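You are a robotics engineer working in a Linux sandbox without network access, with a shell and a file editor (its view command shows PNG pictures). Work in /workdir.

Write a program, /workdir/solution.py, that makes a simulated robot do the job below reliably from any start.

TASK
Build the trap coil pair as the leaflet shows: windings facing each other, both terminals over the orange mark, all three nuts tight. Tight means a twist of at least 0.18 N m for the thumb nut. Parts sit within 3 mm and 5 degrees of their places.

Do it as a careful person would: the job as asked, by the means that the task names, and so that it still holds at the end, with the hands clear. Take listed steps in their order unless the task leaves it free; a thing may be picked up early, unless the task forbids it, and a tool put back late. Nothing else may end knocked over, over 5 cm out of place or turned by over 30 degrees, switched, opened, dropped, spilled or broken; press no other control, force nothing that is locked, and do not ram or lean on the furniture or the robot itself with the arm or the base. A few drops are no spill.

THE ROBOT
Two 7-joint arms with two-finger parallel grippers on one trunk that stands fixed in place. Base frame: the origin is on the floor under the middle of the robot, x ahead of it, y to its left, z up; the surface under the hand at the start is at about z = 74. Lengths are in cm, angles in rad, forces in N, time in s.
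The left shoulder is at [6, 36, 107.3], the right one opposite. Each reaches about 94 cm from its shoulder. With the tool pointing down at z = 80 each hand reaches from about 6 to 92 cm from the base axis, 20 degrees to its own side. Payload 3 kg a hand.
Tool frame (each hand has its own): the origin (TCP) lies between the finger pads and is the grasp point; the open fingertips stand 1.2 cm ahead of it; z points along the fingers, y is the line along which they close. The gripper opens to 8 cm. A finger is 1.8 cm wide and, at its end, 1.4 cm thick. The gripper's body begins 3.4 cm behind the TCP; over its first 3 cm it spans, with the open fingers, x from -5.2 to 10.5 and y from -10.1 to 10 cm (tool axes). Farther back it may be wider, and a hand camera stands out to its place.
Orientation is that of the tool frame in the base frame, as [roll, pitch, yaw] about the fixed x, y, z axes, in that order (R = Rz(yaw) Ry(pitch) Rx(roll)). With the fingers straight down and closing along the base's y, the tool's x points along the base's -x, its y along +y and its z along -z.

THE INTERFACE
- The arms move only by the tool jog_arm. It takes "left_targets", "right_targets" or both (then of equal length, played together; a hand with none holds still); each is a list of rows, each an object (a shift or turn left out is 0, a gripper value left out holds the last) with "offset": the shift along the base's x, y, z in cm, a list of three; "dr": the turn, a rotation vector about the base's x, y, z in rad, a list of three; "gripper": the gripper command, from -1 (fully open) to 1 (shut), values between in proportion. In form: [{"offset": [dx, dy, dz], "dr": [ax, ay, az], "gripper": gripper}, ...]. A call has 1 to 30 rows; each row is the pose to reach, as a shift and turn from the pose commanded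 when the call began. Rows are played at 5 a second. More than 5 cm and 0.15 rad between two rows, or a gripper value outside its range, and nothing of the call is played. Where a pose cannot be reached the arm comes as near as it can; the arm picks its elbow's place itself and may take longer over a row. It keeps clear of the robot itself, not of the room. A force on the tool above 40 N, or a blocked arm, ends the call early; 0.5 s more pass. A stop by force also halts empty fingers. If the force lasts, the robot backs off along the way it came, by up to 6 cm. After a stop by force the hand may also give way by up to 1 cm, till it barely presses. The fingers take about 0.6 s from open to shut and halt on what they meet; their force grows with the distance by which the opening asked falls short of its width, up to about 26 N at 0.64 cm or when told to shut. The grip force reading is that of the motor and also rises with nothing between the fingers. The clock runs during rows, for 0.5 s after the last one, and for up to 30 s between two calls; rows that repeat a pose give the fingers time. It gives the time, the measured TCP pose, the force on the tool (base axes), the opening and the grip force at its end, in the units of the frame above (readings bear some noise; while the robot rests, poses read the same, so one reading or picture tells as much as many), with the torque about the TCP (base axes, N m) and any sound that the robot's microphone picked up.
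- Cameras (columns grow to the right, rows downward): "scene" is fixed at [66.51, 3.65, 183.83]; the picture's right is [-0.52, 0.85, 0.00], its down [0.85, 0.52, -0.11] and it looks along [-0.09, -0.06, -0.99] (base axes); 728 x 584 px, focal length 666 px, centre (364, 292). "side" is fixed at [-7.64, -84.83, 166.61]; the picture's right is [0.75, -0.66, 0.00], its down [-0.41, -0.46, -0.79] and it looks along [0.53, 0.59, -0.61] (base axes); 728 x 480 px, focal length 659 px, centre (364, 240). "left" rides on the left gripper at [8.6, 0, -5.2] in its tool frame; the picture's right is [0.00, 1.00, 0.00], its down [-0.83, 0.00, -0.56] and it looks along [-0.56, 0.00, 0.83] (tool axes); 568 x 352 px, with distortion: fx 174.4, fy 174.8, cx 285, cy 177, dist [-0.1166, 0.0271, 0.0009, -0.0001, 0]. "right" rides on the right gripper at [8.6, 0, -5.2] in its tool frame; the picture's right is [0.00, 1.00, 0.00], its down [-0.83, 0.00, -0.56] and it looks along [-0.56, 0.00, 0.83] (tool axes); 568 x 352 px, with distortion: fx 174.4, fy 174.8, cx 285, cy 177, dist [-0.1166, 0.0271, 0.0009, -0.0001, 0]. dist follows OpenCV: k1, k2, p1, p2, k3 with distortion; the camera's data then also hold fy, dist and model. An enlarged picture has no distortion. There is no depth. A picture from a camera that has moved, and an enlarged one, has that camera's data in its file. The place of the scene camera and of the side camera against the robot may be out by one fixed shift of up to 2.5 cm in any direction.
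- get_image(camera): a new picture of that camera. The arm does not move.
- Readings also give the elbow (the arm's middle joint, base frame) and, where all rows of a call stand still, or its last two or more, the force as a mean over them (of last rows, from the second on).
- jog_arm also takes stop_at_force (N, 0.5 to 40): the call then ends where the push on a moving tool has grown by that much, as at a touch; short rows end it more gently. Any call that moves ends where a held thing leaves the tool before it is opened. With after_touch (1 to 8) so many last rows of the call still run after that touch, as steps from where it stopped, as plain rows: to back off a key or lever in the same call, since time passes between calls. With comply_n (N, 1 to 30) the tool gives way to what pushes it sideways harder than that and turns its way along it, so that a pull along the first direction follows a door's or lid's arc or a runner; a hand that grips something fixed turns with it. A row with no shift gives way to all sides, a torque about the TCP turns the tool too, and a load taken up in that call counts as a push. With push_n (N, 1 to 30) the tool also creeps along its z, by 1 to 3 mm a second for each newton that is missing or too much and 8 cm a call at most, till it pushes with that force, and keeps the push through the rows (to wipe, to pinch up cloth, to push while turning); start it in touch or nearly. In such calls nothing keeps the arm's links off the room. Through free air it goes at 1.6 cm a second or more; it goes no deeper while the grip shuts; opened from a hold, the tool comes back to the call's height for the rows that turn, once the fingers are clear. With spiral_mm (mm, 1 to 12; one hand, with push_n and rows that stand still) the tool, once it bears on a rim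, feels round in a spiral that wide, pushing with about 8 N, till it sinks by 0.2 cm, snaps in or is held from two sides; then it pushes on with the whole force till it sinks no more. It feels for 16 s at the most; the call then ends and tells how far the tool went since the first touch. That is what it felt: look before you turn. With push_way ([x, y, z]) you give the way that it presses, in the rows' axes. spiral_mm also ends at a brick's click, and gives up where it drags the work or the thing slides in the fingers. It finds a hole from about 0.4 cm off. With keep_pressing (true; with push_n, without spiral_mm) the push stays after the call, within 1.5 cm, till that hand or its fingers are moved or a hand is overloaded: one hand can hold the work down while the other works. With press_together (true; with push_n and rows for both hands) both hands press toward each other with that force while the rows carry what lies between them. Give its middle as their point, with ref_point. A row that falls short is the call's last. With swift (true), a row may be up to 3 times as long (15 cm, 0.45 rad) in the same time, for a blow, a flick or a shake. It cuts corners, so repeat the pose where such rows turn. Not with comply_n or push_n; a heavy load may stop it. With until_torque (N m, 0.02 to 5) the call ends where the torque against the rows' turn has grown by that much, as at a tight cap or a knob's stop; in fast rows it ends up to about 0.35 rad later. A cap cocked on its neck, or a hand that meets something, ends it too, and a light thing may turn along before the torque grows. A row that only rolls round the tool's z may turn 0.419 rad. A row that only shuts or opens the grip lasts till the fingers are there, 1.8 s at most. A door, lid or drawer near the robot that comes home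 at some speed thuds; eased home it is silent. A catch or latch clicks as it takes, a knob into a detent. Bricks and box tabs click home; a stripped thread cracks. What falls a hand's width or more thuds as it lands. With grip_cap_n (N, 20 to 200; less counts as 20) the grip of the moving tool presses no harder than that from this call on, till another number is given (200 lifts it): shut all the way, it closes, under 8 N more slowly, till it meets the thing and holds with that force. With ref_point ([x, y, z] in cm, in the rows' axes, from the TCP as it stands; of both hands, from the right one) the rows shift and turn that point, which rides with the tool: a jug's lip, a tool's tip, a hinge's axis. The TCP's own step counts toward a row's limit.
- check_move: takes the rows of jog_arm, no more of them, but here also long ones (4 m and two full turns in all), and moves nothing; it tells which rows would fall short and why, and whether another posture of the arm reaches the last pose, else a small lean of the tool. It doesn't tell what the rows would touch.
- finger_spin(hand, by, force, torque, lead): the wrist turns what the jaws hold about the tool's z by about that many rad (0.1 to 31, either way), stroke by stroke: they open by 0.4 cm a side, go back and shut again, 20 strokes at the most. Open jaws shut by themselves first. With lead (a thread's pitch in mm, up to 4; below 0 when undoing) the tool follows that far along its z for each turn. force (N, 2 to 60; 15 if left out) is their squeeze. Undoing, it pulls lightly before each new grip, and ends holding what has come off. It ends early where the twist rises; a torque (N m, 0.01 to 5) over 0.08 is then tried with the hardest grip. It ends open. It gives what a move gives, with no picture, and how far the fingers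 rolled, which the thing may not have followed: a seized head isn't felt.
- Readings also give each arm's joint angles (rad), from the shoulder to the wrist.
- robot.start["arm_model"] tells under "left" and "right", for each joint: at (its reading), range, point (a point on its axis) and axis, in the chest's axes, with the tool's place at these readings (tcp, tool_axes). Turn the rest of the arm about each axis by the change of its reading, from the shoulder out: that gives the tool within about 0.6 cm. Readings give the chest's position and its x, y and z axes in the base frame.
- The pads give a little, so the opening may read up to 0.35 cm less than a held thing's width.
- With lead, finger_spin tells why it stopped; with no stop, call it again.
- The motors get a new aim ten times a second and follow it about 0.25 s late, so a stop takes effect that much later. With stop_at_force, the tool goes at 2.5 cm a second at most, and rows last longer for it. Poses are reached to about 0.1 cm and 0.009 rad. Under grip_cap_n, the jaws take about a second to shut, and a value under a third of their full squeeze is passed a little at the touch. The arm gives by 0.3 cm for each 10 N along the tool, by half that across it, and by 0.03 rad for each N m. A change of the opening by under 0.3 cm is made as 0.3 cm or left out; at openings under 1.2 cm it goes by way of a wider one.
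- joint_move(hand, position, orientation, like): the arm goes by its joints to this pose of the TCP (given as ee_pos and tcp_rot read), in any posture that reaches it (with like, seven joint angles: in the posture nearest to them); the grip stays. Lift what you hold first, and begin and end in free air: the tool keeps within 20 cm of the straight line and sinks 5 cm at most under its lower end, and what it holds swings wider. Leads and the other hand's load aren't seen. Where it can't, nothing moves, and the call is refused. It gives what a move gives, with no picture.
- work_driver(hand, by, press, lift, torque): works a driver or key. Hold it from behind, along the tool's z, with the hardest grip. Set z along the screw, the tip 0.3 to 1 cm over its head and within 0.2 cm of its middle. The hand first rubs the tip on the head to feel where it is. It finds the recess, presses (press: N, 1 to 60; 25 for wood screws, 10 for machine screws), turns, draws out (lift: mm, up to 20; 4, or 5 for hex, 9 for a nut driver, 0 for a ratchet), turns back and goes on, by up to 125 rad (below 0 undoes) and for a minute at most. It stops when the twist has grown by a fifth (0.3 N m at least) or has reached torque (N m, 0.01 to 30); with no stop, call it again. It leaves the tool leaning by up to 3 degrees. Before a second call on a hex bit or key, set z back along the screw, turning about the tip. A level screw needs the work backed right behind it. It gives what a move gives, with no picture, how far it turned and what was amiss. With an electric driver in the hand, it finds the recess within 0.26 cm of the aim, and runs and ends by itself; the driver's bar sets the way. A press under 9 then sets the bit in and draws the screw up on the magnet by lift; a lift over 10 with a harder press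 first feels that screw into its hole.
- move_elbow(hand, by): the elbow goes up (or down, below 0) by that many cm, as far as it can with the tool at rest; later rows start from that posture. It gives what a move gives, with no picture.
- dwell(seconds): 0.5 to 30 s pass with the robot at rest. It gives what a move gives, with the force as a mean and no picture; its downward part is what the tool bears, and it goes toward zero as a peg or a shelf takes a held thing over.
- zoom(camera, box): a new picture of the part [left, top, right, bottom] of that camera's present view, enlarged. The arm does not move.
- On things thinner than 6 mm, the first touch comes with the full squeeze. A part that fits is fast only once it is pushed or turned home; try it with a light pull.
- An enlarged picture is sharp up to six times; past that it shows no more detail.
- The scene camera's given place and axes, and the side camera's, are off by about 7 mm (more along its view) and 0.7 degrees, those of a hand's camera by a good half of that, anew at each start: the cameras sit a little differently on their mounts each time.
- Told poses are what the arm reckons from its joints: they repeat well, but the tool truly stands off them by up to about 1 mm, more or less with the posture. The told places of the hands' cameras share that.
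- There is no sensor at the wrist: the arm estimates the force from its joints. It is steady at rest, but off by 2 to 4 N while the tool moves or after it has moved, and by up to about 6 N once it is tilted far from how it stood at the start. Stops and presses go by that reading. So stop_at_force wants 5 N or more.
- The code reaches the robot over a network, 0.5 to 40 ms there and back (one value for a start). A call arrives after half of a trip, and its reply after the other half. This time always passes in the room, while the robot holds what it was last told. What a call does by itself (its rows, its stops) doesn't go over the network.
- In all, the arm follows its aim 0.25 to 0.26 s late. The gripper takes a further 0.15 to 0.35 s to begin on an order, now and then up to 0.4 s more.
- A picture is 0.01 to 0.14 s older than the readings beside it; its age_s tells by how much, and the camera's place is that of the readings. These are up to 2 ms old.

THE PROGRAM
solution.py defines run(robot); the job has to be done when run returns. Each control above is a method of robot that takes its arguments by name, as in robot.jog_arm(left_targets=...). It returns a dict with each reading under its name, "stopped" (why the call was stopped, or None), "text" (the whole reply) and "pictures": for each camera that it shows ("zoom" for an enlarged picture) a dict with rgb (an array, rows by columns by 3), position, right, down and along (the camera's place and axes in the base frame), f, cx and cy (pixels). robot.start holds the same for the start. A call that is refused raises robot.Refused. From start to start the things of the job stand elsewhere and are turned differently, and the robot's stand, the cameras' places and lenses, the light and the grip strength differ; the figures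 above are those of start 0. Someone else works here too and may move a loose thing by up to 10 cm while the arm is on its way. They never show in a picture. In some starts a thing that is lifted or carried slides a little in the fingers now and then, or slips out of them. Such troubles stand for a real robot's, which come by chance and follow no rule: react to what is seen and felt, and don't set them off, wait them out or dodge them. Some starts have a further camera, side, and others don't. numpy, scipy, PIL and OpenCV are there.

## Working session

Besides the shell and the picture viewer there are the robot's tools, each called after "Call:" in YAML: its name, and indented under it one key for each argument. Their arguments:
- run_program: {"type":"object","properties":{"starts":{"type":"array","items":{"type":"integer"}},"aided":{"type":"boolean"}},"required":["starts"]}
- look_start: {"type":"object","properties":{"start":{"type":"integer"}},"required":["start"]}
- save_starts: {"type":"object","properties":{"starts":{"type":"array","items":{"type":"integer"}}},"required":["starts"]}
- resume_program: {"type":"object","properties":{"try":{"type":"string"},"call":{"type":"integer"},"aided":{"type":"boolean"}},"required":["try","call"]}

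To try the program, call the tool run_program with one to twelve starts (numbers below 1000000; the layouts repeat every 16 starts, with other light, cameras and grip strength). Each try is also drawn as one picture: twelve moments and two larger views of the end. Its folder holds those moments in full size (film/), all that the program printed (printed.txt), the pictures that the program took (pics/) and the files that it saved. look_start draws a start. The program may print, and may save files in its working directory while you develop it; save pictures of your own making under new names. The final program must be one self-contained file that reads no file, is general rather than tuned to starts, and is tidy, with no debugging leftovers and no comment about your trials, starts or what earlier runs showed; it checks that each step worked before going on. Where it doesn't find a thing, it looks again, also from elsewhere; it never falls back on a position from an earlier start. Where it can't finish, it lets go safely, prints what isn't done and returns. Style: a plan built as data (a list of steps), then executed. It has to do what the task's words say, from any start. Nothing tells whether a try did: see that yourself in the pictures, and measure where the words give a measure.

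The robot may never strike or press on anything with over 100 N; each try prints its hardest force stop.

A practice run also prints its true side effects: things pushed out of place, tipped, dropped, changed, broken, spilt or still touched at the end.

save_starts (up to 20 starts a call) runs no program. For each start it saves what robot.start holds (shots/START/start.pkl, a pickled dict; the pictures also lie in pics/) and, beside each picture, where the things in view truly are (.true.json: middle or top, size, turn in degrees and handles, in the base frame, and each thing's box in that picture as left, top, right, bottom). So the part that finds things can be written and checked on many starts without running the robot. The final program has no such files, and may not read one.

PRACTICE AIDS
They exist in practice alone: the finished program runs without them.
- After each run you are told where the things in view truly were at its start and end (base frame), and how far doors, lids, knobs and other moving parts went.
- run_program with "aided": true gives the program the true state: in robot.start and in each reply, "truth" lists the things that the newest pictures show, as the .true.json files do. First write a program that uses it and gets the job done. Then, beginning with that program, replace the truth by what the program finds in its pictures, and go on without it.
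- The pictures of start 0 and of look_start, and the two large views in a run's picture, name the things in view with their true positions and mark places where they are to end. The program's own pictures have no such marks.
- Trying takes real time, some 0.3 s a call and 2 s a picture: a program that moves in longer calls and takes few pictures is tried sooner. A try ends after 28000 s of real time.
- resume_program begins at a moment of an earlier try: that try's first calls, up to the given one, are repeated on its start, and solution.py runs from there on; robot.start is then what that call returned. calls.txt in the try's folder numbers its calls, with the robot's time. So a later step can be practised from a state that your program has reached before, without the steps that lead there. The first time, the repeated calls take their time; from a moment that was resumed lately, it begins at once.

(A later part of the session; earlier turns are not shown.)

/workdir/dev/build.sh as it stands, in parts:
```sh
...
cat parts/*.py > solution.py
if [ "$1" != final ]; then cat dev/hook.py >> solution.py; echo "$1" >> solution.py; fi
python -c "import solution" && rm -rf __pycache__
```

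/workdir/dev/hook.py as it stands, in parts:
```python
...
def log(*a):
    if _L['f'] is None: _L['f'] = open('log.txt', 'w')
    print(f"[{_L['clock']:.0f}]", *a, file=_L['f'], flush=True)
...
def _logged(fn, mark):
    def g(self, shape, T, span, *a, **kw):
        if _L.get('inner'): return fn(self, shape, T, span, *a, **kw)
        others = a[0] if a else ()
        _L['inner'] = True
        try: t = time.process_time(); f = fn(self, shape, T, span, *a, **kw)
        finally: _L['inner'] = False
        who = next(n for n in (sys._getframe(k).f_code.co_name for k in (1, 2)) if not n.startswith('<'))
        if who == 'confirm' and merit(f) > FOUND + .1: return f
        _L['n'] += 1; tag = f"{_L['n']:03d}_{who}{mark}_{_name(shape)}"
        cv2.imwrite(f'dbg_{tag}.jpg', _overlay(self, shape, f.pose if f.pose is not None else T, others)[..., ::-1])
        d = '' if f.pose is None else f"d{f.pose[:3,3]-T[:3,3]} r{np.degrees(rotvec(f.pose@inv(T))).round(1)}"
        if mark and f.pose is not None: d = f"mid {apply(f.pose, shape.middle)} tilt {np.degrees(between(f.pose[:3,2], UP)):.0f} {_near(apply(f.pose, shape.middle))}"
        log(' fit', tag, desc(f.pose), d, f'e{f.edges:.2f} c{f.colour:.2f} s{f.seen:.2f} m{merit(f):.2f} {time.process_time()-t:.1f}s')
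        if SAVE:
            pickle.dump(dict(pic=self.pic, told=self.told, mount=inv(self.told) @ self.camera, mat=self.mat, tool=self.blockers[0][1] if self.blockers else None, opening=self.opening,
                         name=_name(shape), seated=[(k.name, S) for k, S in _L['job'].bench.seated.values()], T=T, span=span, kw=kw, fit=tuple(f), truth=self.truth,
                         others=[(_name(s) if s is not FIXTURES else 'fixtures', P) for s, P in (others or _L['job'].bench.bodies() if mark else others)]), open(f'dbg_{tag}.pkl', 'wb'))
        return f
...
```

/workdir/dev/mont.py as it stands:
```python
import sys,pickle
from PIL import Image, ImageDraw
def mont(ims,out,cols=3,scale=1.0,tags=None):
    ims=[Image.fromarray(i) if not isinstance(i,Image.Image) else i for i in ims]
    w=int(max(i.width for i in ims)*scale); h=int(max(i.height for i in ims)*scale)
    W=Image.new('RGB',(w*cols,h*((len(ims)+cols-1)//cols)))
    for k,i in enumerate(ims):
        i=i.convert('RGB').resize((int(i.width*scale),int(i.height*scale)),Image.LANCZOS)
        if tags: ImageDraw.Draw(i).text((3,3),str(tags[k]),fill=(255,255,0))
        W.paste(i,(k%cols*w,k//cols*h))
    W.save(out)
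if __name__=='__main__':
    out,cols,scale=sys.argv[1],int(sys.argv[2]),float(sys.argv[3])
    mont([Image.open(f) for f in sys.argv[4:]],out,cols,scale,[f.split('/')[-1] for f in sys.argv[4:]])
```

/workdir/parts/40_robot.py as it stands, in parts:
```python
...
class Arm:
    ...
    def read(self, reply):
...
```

```bash
cd /workdir; for s in 0 5 10; do echo "--- $s"; sed -n '/DROP cell/,$p' runs/020_start$s/log.txt | grep -v "confirm" | awk '/veto/{v++; if(v>6) next} {print}' | cut -c1-230 | head -32; done
```

```text
--- 0
[156] DROP cell base [ 51.53 -10.84] now [48.1, -12.7, 75.4]y27.0t94
[156] TROUBLE Trouble('dropped on purpose') _ins2 < mount < act
[156] == making safe
[156] == put on the cell
[161]  fit 059_g_leaflet [74.31 -3.23 74.  ] [ 0.   0.  -5.8] d[-0. -0.  0.] r[ 0.  0. -0.] e0.75 c0.91 s0.77 m0.72 0.1s
[161]  fit 060_g_assembly [56.03 -2.87 74.  ] [   0.     0.  -101.3] d[-0.  0.  0.] r[0. 0. 0.] e0.87 c0.43 s1.00 m0.57 0.3s
[161]  fit 061_g_upper_coil [ 51.86 -22.05  74.  ] [  0.    0.  -95.5] d[0. 0. 0.] r[0. 0. 0.] e0.98 c0.82 s1.00 m0.87 0.2s
[161]  fit 062_g_spacer_stand [67.68 19.8  74.  ] [ 0.   0.  89.5] d[-0.    0.31  0.  ] r[ 0.   0.  -0.1] e0.84 c0.89 s0.59 m0.79 0.1s
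[161]  fit 063_g_spacer [67.49 14.77 74.8 ] [ 0.   0.  89.5] d[ 0. -0.  0.] r[0. 0. 0.] e0.98 c0.94 s0.98 m0.95 0.0s
[161]  fit 064_g_spacer [67.53 19.57 74.8 ] [ 0.   0.  89.5] d[0. 0. 0.] r[0. 0. 0.] e0.98 c0.92 s0.97 m0.94 0.0s
[161]  fit 065_g_spacer [67.55 24.39 74.8 ] [ 0.   0.  89.5] d[0. 0. 0.] r[0. 0. 0.] e0.98 c0.93 s0.97 m0.94 0.0s
[161]  fit 066_g_nut [ 65.08 -29.1   74.  ] [0. 0. 0.] d[-0.   -0.01  0.  ] r[0. 0. 0.] e0.83 c0.97 s1.00 m0.82 0.0s
[161]  fit 067_g_nut [ 68.87 -10.41  74.  ] [0. 0. 0.] d[-0.  0.  0.] r[0. 0. 0.] e0.97 c1.00 s1.00 m0.97 0.0s
[161]  fit 068_g_nut [ 81.22 -30.11  74.  ] [0. 0. 0.] d[-0. -0.  0.] r[0. 0. 0.] e0.88 c0.97 s1.00 m0.86 0.0s
[161]  fit 069_g_cell [ 49.64 -11.8   74.  ] [ 0.   0.  26.6] d[1.34 0.45 0.  ] r[ 0.   0.  26.6] e0.45 c0.71 s0.98 m0.37 0.3s
[161]  fit 070_g_cell [ 35.12 -32.86  74.  ] [ 0.   0.  47.5] d[-0.88 -1.11  0.  ] r[ 0.   0.  47.5] e0.15 c0.75 s1.00 m0.13 0.2s
[161]  fit 071_g_cell [ 48.16 -30.43  74.  ] [ 0.   0.  -0.1] d[1.36 1.32 0.  ] r[ 0.   0.  -0.1] e0.13 c0.05 s1.00 m0.06 0.2s
[161]  fit 072_g_cell [ 53.33 -30.44  74.  ] [0. 0. 0.] d[-0.07  1.01  0.  ] r[0. 0. 0.] e0.13 c0.05 s1.00 m0.06 0.3s
[161]  fit 073_g_cell [ 50.78 -11.67  75.56] [-180.    86.3   27.3] d[ 0.66 -0.22  0.  ] r[ 0.  -0.  -2.7] e0.48 c0.67 s1.00 m0.39 0.3s
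[161]  fit 074_g_cell [ 34.02 -30.92  75.56] [180.   86.3 178.8] d[0.81 0.83 0.  ] r[-0.   0.  -1.2] e0.20 c0.35 s1.00 m0.12 0.3s
[161]  fit 075_g_cell [ 31.76 -13.54  75.56] [-180.    86.3 -164. ] d[-1.45  0.51  0.  ] r[-0.  0. 16.] e0.19 c0.36 s1.00 m0.12 0.2s
[161]  fit 076_g_cell [ 34.   -24.63  75.56] [-180.    86.3 -179. ] d[ 0.79 -0.68  0.  ] r[-0.  0.  1.] e0.13 c0.34 s1.00 m0.08 0.2s
[161]  search_fallen 077_fallen_cell [48.1, -12.7, 75.4]y27.0t94
[161]  fit 078_g-askew_cell [ 48.47 -13.09  68.39] [-4.  -3.4 27. ] mid [ 48.23 -12.99  71.18] tilt 5 true science cell [48.1, -12.7, 75.4] y27.0 t94 e0.69 c0.86 s1.00 m0.63 0.8s
[161]  fit 079_g-askew_cell [ 36.63 -33.23  74.86] [-28.2 -12.5   6.3] mid [ 35.95 -31.97  77.27] tilt 31 true trap coil [52.4, -22.1, 74.9] y85.0 t180 e0.36 c0.82 s1.00 m0.32 0.7s
[161]  fit 080_g-askew_cell [ 48.18 -31.91  74.09] [-20.   -6.7   2.1] mid [ 47.84 -30.97  76.71] tilt 21 true trap coil [52.4, -22.1, 74.9] y85.0 t180 e0.44 c0.29 s1.00 m0.25 0.8s
[161]  fit 081_g-askew_cell [ 54.11 -30.73  77.59] [-19.2  -9.3   3. ] mid [ 53.63 -29.83  80.2 ] tilt 21 true trap coil [52.4, -22.1, 74.9] y85.0 t180 e0.44 c0.24 s1.00 m0.24 0.6s
[161]  fit 082_g-askew_cell [ 51.61 -11.05  74.07] [165.8  79.7  12.9] mid [ 49.16 -12.32  73.58] tilt 100 true science cell [48.1, -12.7, 75.4] y27.0 t94 e0.62 c0.64 s1.00 m0.48 0.9s
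[161]  fit 083_g-askew_cell [ 33.87 -31.14  75.89] [-128.7   66.2 -131.3] mid [ 36.57 -31.38  75.18] tilt 105 true trap coil [52.4, -22.1, 74.9] y85.0 t180 e0.40 c0.75 s1.00 m0.34 0.7s
[161]  fit 084_g-askew_cell [ 34.26 -14.95  75.83] [-112.1   48.6 -109.2] mid [ 36.97 -15.06  75.13] tilt 104 true science cell [48.1, -12.7, 75.4] y27.0 t94 e0.17 c0.41 s1.00 m0.11 0.7s
[161]  fit 085_g-askew_cell [ 34.33 -24.56  77.01] [-152.1   62.1 -151.2] mid [ 36.87 -24.65  75.85] tilt 114 true trap coil [52.4, -22.1, 74.9] y85.0 t180 e0.19 c0.48 s1.00 m0.13 0.7s
[161] best_move 0.5s cost inf checks 58
--- 5
[164] DROP cell thing [ 78.41 -23.79] now [67.6, -21.5, 75.4]y82.0t94
[164] TROUBLE Trouble('dropped on purpose') _ins2 < mount < act
[164] == making safe
[164] == put on the cell
[168]  fit 066_g_leaflet [86.55 -5.84 74.  ] [ 0.   0.  -5.6] d[-0. -0.  0.] r[ 0.  0. -0.] e0.91 c0.89 s0.50 m0.84 0.1s
[168]  fit 067_g_assembly [68.4  -8.71 74.  ] [ 0.   0.  28.5] d[-0.02 -0.01  0.  ] r[0.  0.  0.1] e0.79 c0.49 s1.00 m0.55 0.3s
[168]  fit 068_g_assembly [68.4 -8.7 74. ] [ 0.   0.  28.6] d[-0.02 -0.    0.  ] r[0.  0.  0.1] e0.68 c0.57 s1.00 m0.50 0.5s
[168]  fit 069_g_upper_coil [ 64.15 -28.44  74.  ] [   0.    0. -104.] d[0. 0. 0.] r[ 0.   0.  -0.1] e0.95 c0.94 s1.00 m0.92 0.2s
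[168]  fit 070_g_spacer_stand [79.11 11.15 74.  ] [ 0.   0.  83.4] d[0. 0. 0.] r[0. 0. 0.] e0.82 c0.99 s0.54 m0.82 0.1s
[168]  fit 071_g_spacer [78.61  6.3  74.8 ] [ 0.   0.  83.6] d[0. 0. 0.] r[ 0.  0. -0.] e0.99 c0.99 s0.97 m0.98 0.0s
[168]  fit 072_g_spacer [79.16 11.09 74.8 ] [ 0.   0.  83.6] d[-0.   -0.01  0.  ] r[ 0.  0. -0.] e0.99 c0.99 s0.97 m0.98 0.0s
[168]  fit 073_g_spacer [79.68 15.86 74.8 ] [ 0.   0.  83.6] d[-0.   -0.01  0.  ] r[ 0.  0. -0.] e1.00 c0.99 s0.96 m1.00 0.0s
[168]  fit 074_g_nut [ 76.68 -28.45  74.  ] [0. 0. 0.] d[0. 0. 0.] r[0. 0. 0.] e0.91 c0.99 s1.00 m0.91 0.0s
[168]  fit 075_g_nut [ 77.16 -34.76  74.  ] [0. 0. 0.] d[ 0. -0.  0.] r[0. 0. 0.] e0.91 c1.00 s1.00 m0.90 0.0s
[168]  fit 076_g_nut [ 79.96 -22.91  74.  ] [0. 0. 0.] d[ 0. -0.  0.] r[0. 0. 0.] e0.93 c0.98 s1.00 m0.92 0.0s
[168]  fit 077_g_cell [ 67.69 -21.43  74.  ] [  0.    0.  -14.7] d[-0.86  0.02  0.  ] r[  0.    0.  -14.7] e0.38 c0.82 s1.00 m0.34 0.3s
[168]  fit 078_g_cell [ 43.58 -37.87  74.  ] [  0.    0.  -45.6] d[ 0.83 -1.12  0.  ] r[  0.    0.  -45.6] e0.13 c0.52 s1.00 m0.10 0.3s
[168]  fit 079_g_cell [ 60.03 -36.46  74.  ] [ 0.   0.  -0.1] d[1.38 0.29 0.  ] r[ 0.   0.  -0.1] e0.19 c0.00 s1.00 m0.08 0.3s
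[168]  fit 080_g_cell [ 63.44 -35.58  74.  ] [0.  0.  2.3] d[0.59 1.17 0.  ] r[0.  0.  2.3] e0.28 c0.00 s1.00 m0.11 0.3s
[168]  fit 081_g_cell [ 70.34 -21.93  75.56] [180.   86.3  -9.1] d[ 0.29 -0.06  0.  ] r[ 0.  -0.   5.9] e0.69 c0.69 s1.00 m0.56 0.2s
[168] best_move 0.0s cost inf checks 41
[168] rearrange 
[168] best_move 1.8s cost inf checks 153
[168] best_move 3.1s cost inf checks 473
[168] TROUBLE Trouble('neither hand can take the cell') rearrange < g < next_move < mount < act
[168] == making safe
[168] == put on the cell
[168]  fit 082_g_leaflet [86.55 -5.84 74.  ] [ 0.   0.  -5.6] d[0. 0. 0.] r[ 0.  0. -0.] e0.91 c0.89 s0.50 m0.84 0.1s
[168]  fit 083_g_assembly [68.4  -8.71 74.  ] [ 0.   0.  28.5] d[ 0.   -0.02  0.  ] r[ 0.   0.  -0.1] e0.79 c0.49 s1.00 m0.55 0.3s
[168]  fit 084_g_assembly [68.41 -8.69 74.  ] [ 0.   0.  28.6] d[0.01 0.   0.  ] r[ 0.   0.  -0.1] e0.68 c0.56 s1.00 m0.50 0.5s
[168]  fit 085_g_upper_coil [ 64.15 -28.44  74.  ] [   0.     0.  -103.9] d[0. 0. 0.] r[0.  0.  0.1] e0.95 c0.94 s1.00 m0.92 0.2s
[168]  fit 086_g_spacer_stand [79.1  11.15 74.  ] [ 0.   0.  83.4] d[-0. -0.  0.] r[ 0.  0. -0.] e0.83 c0.99 s0.54 m0.82 0.1s
--- 10
[205] DROP cell near [ 70.25 -20.07] now [73.6, -23.0, 75.4]y49.0t94
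[205] TROUBLE Trouble('dropped on purpose') _ins2 < mount < act
[205] == making safe
[205] == put on the cell
[209]  fit 092_g_leaflet [77.96  2.42 74.  ] [ 0.   0.  -3.3] d[-0.   -0.01  0.  ] r[0. 0. 0.] e0.92 c0.87 s0.37 m0.85 0.1s
[209]  fit 093_g_assembly [56.77 -5.9  74.  ] [  0.   0. -96.] d[-0.01  0.02  0.  ] r[0. 0. 0.] e0.77 c0.49 s1.00 m0.53 0.4s
[209]  fit 094_g_assembly [56.78 -5.92 74.  ] [  0.   0. -96.] d[-0.  0.  0.] r[0. 0. 0.] e0.75 c0.62 s1.00 m0.58 0.4s
[209]  fit 095_g_upper_coil [ 56.13 -24.65  74.  ] [  0.    0.  -83.6] d[ 0. -0.  0.] r[0.  0.  0.1] e0.88 c0.88 s1.00 m0.82 0.1s
[209]  fit 096_g_spacer_stand [70.86 15.43 74.  ] [ 0.  0. 74.] d[ 0.28 -0.09  0.  ] r[0.  0.  0.1] e0.85 c0.77 s0.59 m0.74 0.1s
[209]  fit 097_g_spacer [69.37 11.04 74.8 ] [ 0.   0.  73.9] d[-0.  0.  0.] r[ 0.  0. -0.] e0.94 c0.99 s0.98 m0.93 0.0s
[209]  fit 098_g_spacer [70.71 15.64 74.8 ] [ 0.   0.  73.9] d[0. 0. 0.] r[ 0.  0. -0.] e0.95 c0.99 s0.98 m0.95 0.0s
[209]  fit 099_g_spacer [72.03 20.25 74.8 ] [ 0.   0.  73.9] d[-0. -0.  0.] r[ 0.  0. -0.] e1.00 c0.99 s0.98 m0.99 0.0s
[209]  fit 100_g_nut [ 77.75 -31.3   74.  ] [0. 0. 0.] d[-0. -0.  0.] r[0. 0. 0.] e0.81 c0.97 s1.00 m0.80 0.1s
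[209]  fit 101_g_nut [ 68.2  -24.64  74.  ] [0. 0. 0.] d[ 0.   -0.01  0.  ] r[0. 0. 0.] e0.87 c0.95 s1.00 m0.85 0.1s
[209]  fit 102_g_nut [43.17 -7.77 74.  ] [0. 0. 0.] d[-0. -0.  0.] r[0. 0. 0.] e0.90 c0.81 s1.00 m0.80 0.0s
[209]  fit 103_g_cell [ 73.36 -23.3   74.  ] [ 0.   0.  49.8] d[ 0.81 -0.4   0.  ] r[ 0.   0.  49.8] e0.38 c0.59 s1.00 m0.28 0.3s
[209]  fit 104_g_cell [36.93 34.8  74.  ] [ 0.   0.  -0.2] d[ 0.68 -0.2   0.  ] r[ 0.   0.  -0.2] e0.10 c0.42 s1.00 m0.06 0.3s
[209]  fit 105_g_cell [ 83.74 -22.92  74.  ] [ 0.   0.  -4.5] d[ 0.99 -0.32  0.  ] r[ 0.   0.  -4.5] e0.05 c0.33 s0.68 m0.03 0.2s
[209]  fit 106_g_cell [36.71 -6.99 74.  ] [ 0.   0.  -0.4] d[0.46 0.01 0.  ] r[ 0.   0.  -0.4] e0.16 c0.41 s1.00 m0.10 0.2s
[209]  fit 107_g_cell [ 71.52 -21.12  75.56] [180.   86.3 138.3] d[0.64 0.11 0.  ] r[ 0.  -0.   3.3] e0.78 c0.65 s1.00 m0.61 0.1s
[209] best_move 0.0s cost inf checks 116
[209] rearrange 
[209] best_move 0.1s cost inf checks 149
[209] best_move 0.2s cost 12.0 checks 249
[209] pick right cell [ 71.52 -21.12  75.56] [180.   86.3 138.3] tool [ 73.6  -22.98  75.68   0.     0.     3.98]
[224]    r 2  [39.95, -51.99, 103.98] [3.14, -0.002, -3.137] F [2.0, -0.8, -0.5] Tz -0.08 op 7.06 0.1    
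[227]  fit 108_g_cell [ 71.47 -21.2   75.56] [180.   86.3 138.6] d[-0.05 -0.08  0.  ] r[ 0.  -0.   0.3] e0.87 c0.76 s1.00 m0.74 0.1s
[227]  fit 109_g_cell [ 73.99 -21.96  74.  ] [  0.    0.  -43.6] d[0.39 1.02 0.  ] r[  0.    0.  -43.6] e0.25 c0.52 s0.98 m0.18 0.2s
[234]    r 12 {'stop_at_force': 12} [73.61, -23.01, 78.54] [3.141, 0.002, -2.295] F [-0.1, -0.8, 2.0] Tz 0.1 op 7.06 0.0    
[234]  fit 110_g_cell [ 71.49 -21.17  75.56] [180.   86.3 138.5] d[0.02 0.03 0.  ] r[ 0.  -0.  -0.1] e0.81 c0.84 s1.00 m0.73 0.1s
[238]    r 13 {'stop_at_force': 12} [73.56, -23.07, 75.62] [3.141, 0.002, -2.295] F [1.3, -1.0, -0.8] Tz -0.04 op 7.06 0.1    
[243]    r 2  [73.55, -23.03, 75.68] [-3.14, 0.002, -2.295] F [0.4, -0.7, -0.8] Tz -0.04 op 5.69 31.1    
```

```bash
cd /workdir; python - <<'E'
s=open('dev/hook.py').read()
s=s.replace("who = next(n for n in (sys._getframe(k).f_code.co_name for k in (1, 2)) if not n.startswith('<'))","who = sys._getframe(1).f_code.co_name\n        if who.startswith('<'): who = sys._getframe(2).f_code.co_name")
open('dev/hook.py','w').write(s)
E
cat > dev/lg.sh <<'E'
#!/bin/bash
# lg.sh RUN_FOLDER 'start pattern' [lines] : the log from a pattern on, without routine confirmations
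sed -n "/$2/,\$p" /workdir/runs/$1/log.txt | grep -v "_confirm_" | grep -vP "fit \d+_g_\S+ .* d\[\s*-?0\.\d?\d?\s+-?0\.\d?\d?\s+-?0\.\s*\].* m(0\.[5-9]|1)" | awk '/veto/{v++; if(v>3) next} !/veto/{v=0} {print}' | cut -c1-${4:-210} | head -${3:-40}
E
chmod +x dev/lg.sh; dev/lg.sh 020_start10 '^\[243' 40; ls runs/020_start5/film | head -20
```

```text
[243]    r 2  [73.55, -23.03, 75.68] [-3.14, 0.002, -2.295] F [0.4, -0.7, -0.8] Tz -0.04 op 5.69 31.1    
[245] put_down 
[258]    r 15 {'stop_at_force': 10} [46.31, 16.98, 76.7] [3.138, 0.003, -1.567] F [1.0, -0.2, 0.7] Tz 0.07 op 5.69 30.7    
[260]    r 10 {'stop_at_force': 6} [46.31, 17.02, 75.67] [3.14, 0.003, -1.569] F [1.7, -0.7, 3.8] Tz -0.13 op 5.67 30.5    
[260] release 
[262]    r 2  [46.25, 16.97, 75.39] [3.14, 0.004, -1.567] F [2.2, -1.2, 0.9] Tz -0.15 op 6.67 0.0    
[272]  fit 122_g_cell [47.53 16.97 74.  ] [0. 0. 0.] d[ 0.78 -0.33  0.  ] r[0. 0. 0.] e0.39 c0.72 s1.00 m0.33 0.3s
[272]  fit 123_g_cell [36.85 31.03 74.  ] [0.  0.  0.1] d[ 0.6  -0.37  0.  ] r[0.  0.  0.1] e0.10 c0.41 s1.00 m0.06 0.2s
[272]  fit 124_g_cell [ 83.65 -23.59  74.  ] [ 0.   0.  -5.2] d[ 0.9  -0.99  0.  ] r[ 0.   0.  -5.2] e0.06 c0.28 s0.77 m0.03 0.2s
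[272]  fit 125_g_cell [36.93 38.02 74.  ] [0.  0.  2.5] d[0.68 0.62 0.  ] r[0.  0.  2.5] e0.09 c0.40 s0.99 m0.06 0.3s
[272]  fit 126_g_cell [49.   17.24 75.56] [180.   86.3   3.2] d[0.66 0.24 0.  ] r[ 0.  -0.   3.2] e0.33 c0.64 s1.00 m0.25 0.3s
[272]  fit 127_g_cell [34.58 39.89 75.56] [-180.    86.3  106.5] d[-0.27  0.37  0.  ] r[  0.    0.  -13.5] e0.04 c0.50 s0.98 m0.03 0.2s
[272]  fit 128_g_cell [35.54 33.84 75.56] [-180.    86.3  134.3] d[0.69 0.32 0.  ] r[-0.   0.  14.3] e0.06 c0.15 s1.00 m0.03 0.2s
[272]  fit 129_g_cell [35.17 28.11 75.56] [-180.    86.3  119.4] d[ 0.32 -0.91  0.  ] r[-0.   0.  -0.6] e0.07 c0.23 s1.00 m0.04 0.3s
[272]  search_fallen 130_fallen_cell [46.3, 17.0, 75.4]y90.0t94
[272]  fit 131_g-askew_cell [44.9  17.76 67.33] [ 4.4 -3.5 -0.4] mid [44.73 17.55 70.12] tilt 6 true science cell [46.3, 17.0, 75.4] y90.0 t94 e0.70 c0.81 s1.00 m0.62 0.9s
[272]  fit 132_g-askew_cell [32.67 31.42 73.01] [ 5.7 32.4  0.1] mid [34.16 31.14 75.36] tilt 33 true green patch lead [47.1, 33.5, 74.3] yNone tNone e0.26 c0.98 s1.00 m0.26 0.8s
[272]  fit 133_g-askew_cell [ 83.23 -18.74  75.95] [15.6  5.3  0.6] mid [ 83.49 -19.49  78.64] tilt 16 true thumb nut [77.7, -31.3, 74.7] y21.0 t0 e0.35 c0.95 s1.00 m0.34 1.0s
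[272]  fit 134_g-askew_cell [33.69 35.11 74.73] [-4.8 32.4 -0.7] mid [35.19 35.33 77.09] tilt 33 true green patch lead [47.1, 33.5, 74.3] yNone tNone e0.25 c1.00 s1.00 m0.25 1.0s
[272]  fit 135_g-askew_cell [47.57 17.42 70.56] [166.   81.2 -14. ] mid [44.81 17.41 70.15] tilt 99 true science cell [46.3, 17.0, 75.4] y90.0 t94 e0.51 c0.49 s1.00 m0.35 0.7s
[272]  fit 136_g-askew_cell [35.12 38.55 77.84] [-122.3   61.2  177.7] mid [36.34 36.14 77.12] tilt 105 true green patch lead [47.1, 33.5, 74.3] yNone tNone e0.13 c0.65 s1.00 m0.11 0.8s
[272]  fit 137_g-askew_cell [33.84 32.32 74.32] [ -45.9   50.3 -127.7] mid [34.51 29.91 75.57] tilt 64 true green patch lead [47.1, 33.5, 74.3] yNone tNone e0.29 c0.92 s1.00 m0.27 0.8s
[272]  fit 138_g-askew_cell [33.57 29.45 74.63] [ -52.6   47.4 -131.5] mid [34.41 27.03 75.78] tilt 66 true green patch lead [47.1, 33.5, 74.3] yNone tNone e0.25 c0.99 s1.00 m0.25 0.7s
[272] best_move 0.6s cost inf checks 260
[272] rearrange 
[272] best_move 2.0s cost inf checks 349
[272] best_move 0.2s cost inf checks 446
[272] TROUBLE Trouble('neither hand can take the cell') rearrange < g < next_move < mount < act
[272] == making safe
[272] == put on the cell
[272] best_move 0.6s cost inf checks 456
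[272] rearrange 
[272] best_move 2.1s cost inf checks 545
[272] best_move 0.2s cost inf checks 642
[272] TROUBLE Trouble('neither hand can take the cell') rearrange < g < next_move < mount < act
[272] == making safe
[272] == put on the cell
[272] best_move 0.6s cost inf checks 652
[272] rearrange 
[272] best_move 2.1s cost inf checks 741
00_0s.png
01_26s.png
02_43s.png
03_69s.png
04_95s.png
05_121s.png
06_148s.png
07_186s.png
08_229s.png
09_281s.png
10_329s.png
11_389s.png
```

View /workdir/runs/020_start5/film.png

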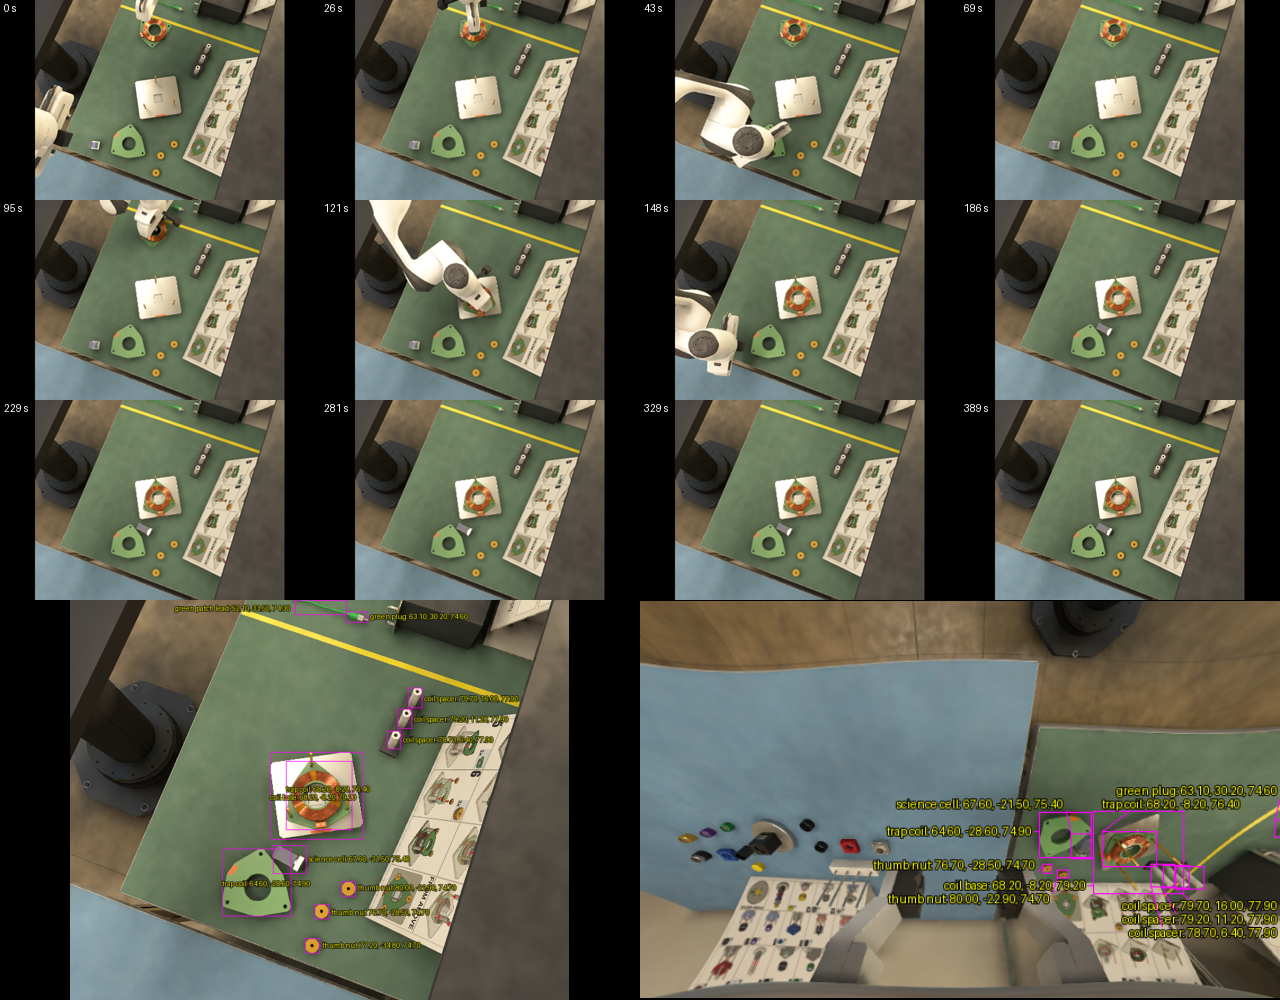

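```bash
cd /workdir; python dev/mont.py tmp/a.jpg 3 0.6 runs/020_start0/dbg_073*.jpg runs/020_start0/dbg_078*.jpg runs/020_start10/dbg_126*.jpg runs/020_start10/dbg_107*.jpg runs/020_start10/dbg_108*.jpg runs/020_start5/dbg_081*.jpg
```

```text
(no output)
```

View /workdir/tmp/a.jpg

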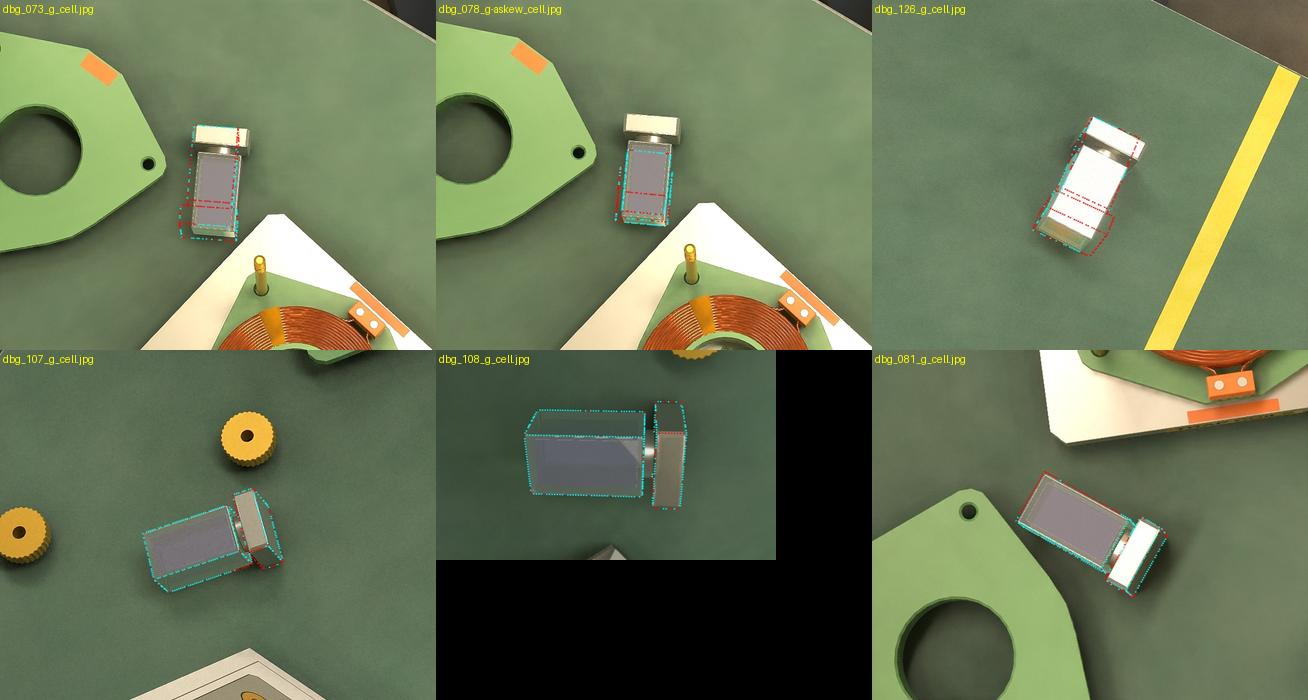

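```bash
cd /workdir; for s in 1 2 3 4 6 7 8 9 11; do echo "--- $s"; grep "DROP\|TROUBLE\|SLIP\|search_fallen\|^\S* pick\|put_down" runs/020_start$s/log.txt | grep -v "on purpose" | cut -c1-175 | uniq -f1 | head -34 | tail -n +2; done | grep -v "pick.*\[ *-\?0\. *-\?0\. .*tool" | head -120
```

```text
--- 1
[88] SLIP lower coil tool [65.41 20.81 78.34  0.04  0.17  2.93] since grip 1.7 from [65.41 20.83 75.97] ['glide', '_gl2', 'move', 'pick', 'g']
[90] SLIP now [65.0, 17.1, 74.9]y-102.0t0 [61.7, -28.7, 74.9]y80.0t180
[90] TROUBLE Trouble('the lower coil slipped out of the left hand') read < _rd2 < jog < glide < _gl2
[177] SLIP lower coil tool [72.1  -4.63 79.33 -0.09  0.14  3.34] since grip 54.8 from [65.27 20.75 75.97] ['glide', '_gl2', 'feel_down', 'work_down', 'insert']
[179] SLIP now [72.3, -8.8, 76.4]y-103.0t0 [61.7, -28.7, 74.9]y80.0t180
[179] TROUBLE Trouble('the lower coil slipped out of the left hand') read < _rd2 < jog < glide < _gl2
[188]  search_fallen 084_fallen_lower_coil [72.3, -8.8, 76.4]y-103.0t0 [61.7, -28.7, 74.9]y80.0t180
[188] pick right lower coil [71.75 -8.71 75.44] [  -0.1    0.1 -102.7] tool [ 68.7  -10.62  77.46  -0.25  -0.16   5.29]
[229] TROUBLE Trouble('the lower coil cannot be put in its place as it is held') aim < insert < g < _ins2 < mount
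[233] put_down 
[420] DROP spacer near [84.99 10.51] now [80.8, 16.4, 77.9]y-64.0t0 [83.0, 12.1, 77.9]y-64.0t0 [85.0, 10.5, 77.9]y-64.0t0
[509] DROP spacer near [87.11  9.57] now [80.8, 16.4, 77.9]y-64.0t0 [77.6, -7.3, 79.1]y-82.0t0 [87.4, 9.5, 77.1]y-63.0t0
[599] DROP spacer near [80.41 15.11] now [74.6, 12.7, 74.8]y-8.0t90 [77.6, -7.3, 79.1]y-82.0t0 [67.3, -4.0, 79.1]y-115.0t0
[603] pick left spacer [75.08 15.74 74.79] [98. 90.  0.] tool [74.65 12.67 75.35 -0.   -0.    1.43]
[747] put_down 
[769] pick left spacer [58.99 13.8  74.79] [-89.6  90.    0. ] tool [58.99 14.28 75.63  0.8  -0.01  1.56]
[814] put_down 
[931] DROP upper coil base [81.05 -2.8 ] now [72.1, -8.6, 76.4]y-78.0t0 [84.4, -4.3, 75.6]y105.0t170
[936]  search_fallen 290_fallen_upper_coil [72.1, -8.6, 76.4]y-78.0t0 [84.4, -4.3, 75.6]y105.0t170
[936] TROUBLE Trouble('neither hand can take the upper coil') rearrange < g < next_move < mount < act
--- 2
[231] DROP spacer base [53.78 -6.2 ] now [51.7, -13.7, 75.9]y-9.0t112 [72.6, 5.1, 77.9]y-90.0t0 [72.6, 0.3, 77.9]y-90.0t0
[235]  search_fallen 109_fallen_spacer [51.7, -13.7, 75.9]y-9.0t112 [72.6, 5.1, 77.9]y-90.0t0 [72.6, 0.3, 77.9]y-90.0t0
[235] pick left spacer [ 50.73 -16.    76.11] [-5.6 54.8 80.2] tool [ 50.85 -13.8   78.71  -0.07   0.     1.52]
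[265] TROUBLE Trouble('there is no room to take the spacer') approach < pick < g < rearrange < g
[272]  search_fallen 151_fallen_spacer [51.7, -13.7, 75.9]y-9.0t112 [72.6, 5.1, 77.9]y-90.0t0 [72.6, 0.3, 77.9]y-90.0t0
[272] pick left spacer [ 50.74 -16.14  75.98] [ 2.7 66.5 83.8] tool [ 51.16 -13.56  77.88   0.23  -0.04   1.41]
[495] put_down 
[602] DROP spacer near [72.72  0.87] now [43.8, 17.0, 74.8]y-45.0t90 [60.8, -5.2, 79.1]y-92.0t0 [78.6, 1.1, 74.8]y-28.0t90
[606] pick left spacer [41.58 14.81 74.79] [-45.3  90.    0. ] tool [41.92 15.16 75.63  0.57 -0.56  0.79]
[633] TROUBLE Trouble('there is no free way for the left hand') route < travel < approach < pick < g
[633] pick left spacer [41.58 14.81 74.79] [-45.3  90.    0. ] tool [41.92 15.15 75.63  0.57 -0.56  0.79]
[656] TROUBLE Trouble('there is no free way for the left hand') route < travel < approach < pick < g
[656] pick left spacer [41.58 14.81 74.79] [-45.3  90.    0. ] tool [41.92 15.16 75.63  0.57 -0.56  0.79]
[680] TROUBLE Trouble('there is no free way for the left hand') route < travel < approach < pick < g
[680] pick left spacer [41.58 14.81 74.79] [-45.3  90.    0. ] tool [41.92 15.15 75.63  0.57 -0.56  0.79]
[702] TROUBLE Trouble('there is no free way for the left hand') route < travel < approach < pick < g
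--- 3
[193] DROP spacer near [69.97 12.69] now [75.8, 8.3, 74.8]y-64.0t90 [70.1, 11.0, 77.9]y-109.0t0 [68.5, 6.5, 77.9]y-109.0t0
[294] TROUBLE Trouble('neither hand can take the spacer') rearrange < g < next_move < mount < act
--- 4
[351] DROP upper coil near [ 50.66 -30.77] now 
[436] DROP nut base [ 46.61 -10.13] now [38.4, -2.9, 74.7]y163.0t0 [65.2, -16.2, 74.7]y156.0t0 [99.2, 16.5, 0.7]y135.0t0
[441]  search_fallen 167_fallen_nut [38.4, -2.9, 74.7]y163.0t0 [65.2, -16.2, 74.7]y156.0t0 [99.2, 16.5, 0.7]y135.0t0
[547] DROP nut base [ 52.64 -12.51] now [52.7, -9.7, 81.2]y169.0t0 [52.3, -4.4, 84.0]y-125.0t0 [99.2, 16.5, 0.7]y135.0t0
[551]  search_fallen 225_fallen_nut [52.7, -9.7, 81.2]y169.0t0 [52.3, -4.4, 84.0]y-125.0t0 [99.2, 16.5, 0.7]y135.0t0
[551] TROUBLE Trouble('neither hand can take the nut') rearrange < g < next_move < mount < act
--- 6
[353] DROP upper coil thing [72.21 -8.93] now 
[357] TROUBLE Trouble('neither hand can take the upper coil') rearrange < g < next_move < mount < act
--- 7
[141] TROUBLE Trouble('the cell is not where it was') measure < approach < pick < g < mount
[242] DROP spacer base [69.55 -9.95] now [74.0, 22.6, 77.9]y-71.0t0 [75.5, 18.0, 77.9]y-71.0t0 [69.5, -10.0, 78.6]y-71.0t0
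[246]  search_fallen 115_fallen_spacer [74.0, 22.6, 77.9]y-71.0t0 [75.5, 18.0, 77.9]y-71.0t0 [69.5, -10.0, 78.6]y-71.0t0
[355] pick right spacer [69.14 -9.89 76.86] [0.1 0.4 0.3] tool [69.18 -9.9  82.66  0.    0.01  3.93]
[487] DROP nut base [62.82 -9.68] now [45.6, -10.4, 74.7]y-145.0t0 [74.2, -20.9, 74.7]y-147.0t0 [63.4, -19.8, 74.7]y-83.0t180
[544] TROUBLE Trouble('the nut lies otherwise than it seemed') measure < approach < pick < g < mount
[580] DROP nut base [63.22 -3.62] now [65.8, -3.7, 81.2]y-156.0t0 [70.7, -5.0, 84.0]y-163.0t0 [63.4, -19.8, 74.7]y-83.0t180
[584]  search_fallen 246_fallen_nut [65.8, -3.7, 81.2]y-156.0t0 [70.7, -5.0, 84.0]y-163.0t0 [63.4, -19.8, 74.7]y-83.0t180
[584] TROUBLE Trouble('neither hand can take the nut') rearrange < g < next_move < mount < act
--- 8
[250] DROP spacer base [72.1  -0.54] now [72.9, 0.4, 79.1]y-60.0t0 [75.0, -12.9, 74.8]y98.0t90 [79.4, 6.1, 77.9]y-85.0t0
[306] pick right spacer [ 78.03 -12.52  74.79] [172.  90.   0.] tool [ 77.34 -12.62  75.35  -0.    -0.     6.42]
[522] put_down 
[558] TROUBLE Trouble('the spacer is not where it was') measure < approach < pick < g < mount
[565] pick left spacer [51.68 20.88 74.79] [-44.5  90.    0. ] tool [52.02 21.22 75.63  0.56 -0.57  0.78]
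[610] put_down 
[774] DROP nut thing [ 55.91 -14.41] now [55.9, -14.4, 76.1]y90.0t0 [81.7, -8.9, 74.7]y72.0t0 [55.4, -14.7, 74.7]y156.0t0
[778]  search_fallen 223_fallen_nut [55.9, -14.4, 76.1]y90.0t0 [81.7, -8.9, 74.7]y72.0t0 [55.4, -14.7, 74.7]y156.0t0
[855] TROUBLE Trouble('the nut lies otherwise than it seemed') measure < approach < pick < g < mount
[860] pick right nut [ 56.08 -14.29  74.55] [18.3 -1.9 -1.2] tool [ 56.02 -14.72  76.     0.14  -0.04   4.69]
[879] TROUBLE Trouble('the nut lies otherwise than it seemed') measure < approach < pick < g < mount
[889] pick right nut [ 55.89 -14.47  75.39] [-1.1  0.3 -0.5] tool [ 55.89 -14.44  76.77  -0.02   0.     4.44]
[895] TROUBLE Trouble('the nut lies otherwise than it seemed') measure < approach < pick < g < mount
[901] pick right nut [ 56.09 -14.28  74.56] [18.4 -2.8 -1. ] tool [ 56.02 -14.71  76.02   0.15  -0.01   4.44]
[920] TROUBLE Trouble('the nut lies otherwise than it seemed') measure < approach < pick < g < mount
[930] pick right nut [ 55.88 -14.43  75.33] [ 0.9  0.4 -0.5] tool [ 55.89 -14.45  76.71   0.02   0.01   4.96]
[936] TROUBLE Trouble('the nut lies otherwise than it seemed') measure < approach < pick < g < mount
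--- 9
[81] TROUBLE Trouble('the lower coil is not where it was') measure < approach < pick < g < mount
[243] DROP spacer near [65.05 28.28] now [65.1, 28.3, 77.1]y-71.0t0 [63.7, 22.2, 77.9]y-71.0t0 [65.2, 17.6, 77.9]y-71.0t0
[331] DROP spacer base [59.62  7.26] now [65.5, 4.9, 79.1]y-93.0t0 [63.7, 22.2, 77.9]y-71.0t0 [52.9, 14.3, 74.8]y-31.0t90
[380] pick left spacer [54.45 17.04 74.79] [121.  90.   0.] tool [54.2  16.63 75.63 -0.69  0.41  4.17]
[409] put_down 
[466] DROP spacer thing [47.19 -6.01] now [65.5, 4.9, 79.1]y-93.0t0 [54.8, 6.0, 79.1]y-96.0t0 [49.2, -0.8, 74.8]y-43.0t90
[470] pick left spacer [51.32  1.5  74.79] [133.1  90.    0. ] tool [47.44 -2.65 75.65  0.5  -0.47  0.82]
[504] put_down 
[613] DROP upper coil thing [50.33 -4.89] now [60.3, 2.6, 76.4]y-66.0t0 [50.0, -4.9, 75.8]y80.0t169
[617]  search_fallen 243_fallen_nut [46.0, -6.9, 74.8]y55.0t11 [44.1, -23.5, 74.7]y-93.0t0 [68.5, -15.8, 74.7]y-113.0t0
[802] DROP nut base [61.35  4.86] now [45.9, -7.0, 74.7]y55.0t0 [61.5, 4.8, 83.4]y-93.0t0 [65.5, 4.9, 84.0]y-150.0t0
[867] pick left nut [58.8  27.26 94.61] [ 33.5  72.6 124.7] tool [58.8  28.29 95.3  -0.55  0.    1.57]
[886] TROUBLE Trouble('the nut is not where it was') measure < approach < pick < g < rearrange
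[893]  search_fallen 339_fallen_nut [54.8, 6.0, 84.0]y110.0t0 [61.4, 4.8, 83.4]y-93.0t0 [65.5, 4.9, 84.0]y-150.0t0
[893] pick left nut [74.86 27.57 93.41] [-63.6  55.4  22.6] tool [74.86 28.2  94.    0.94  0.01  1.58]
[999] TROUBLE Trouble('the nut is not where it was') measure < approach < pick < g < rearrange
[1008]  search_fallen 385_fallen_nut [54.8, 6.0, 84.0]y110.0t0 [61.4, 4.8, 83.4]y-93.0t0 [65.5, 4.9, 84.0]y-150.0t0
[1008] pick left nut [74.05 27.41 94.04] [-1.4 75.5 88.6] tool [74.05 28.41 94.72 -0.43 -0.    1.57]
[1040] TROUBLE Trouble('the nut is not where it was') measure < approach < pick < g < rearrange
[1048]  search_fallen 431_fallen_nut [54.8, 6.0, 84.0]y110.0t0 [61.4, 4.8, 83.4]y-93.0t0 [65.5, 4.9, 84.0]y-150.0t0
--- 11
[139] TROUBLE Trouble('the cell is not where it was') measure < approach < pick < g < mount
[222] DROP spacer base [47.72 10.18] now [47.7, 10.1, 78.6]y-121.0t0 [78.8, 14.7, 77.9]y-121.0t0 [76.3, 10.6, 77.9]y-121.0t0
[322] TROUBLE Trouble('neither hand can take the spacer') rearrange < g < next_move < mount < act
```

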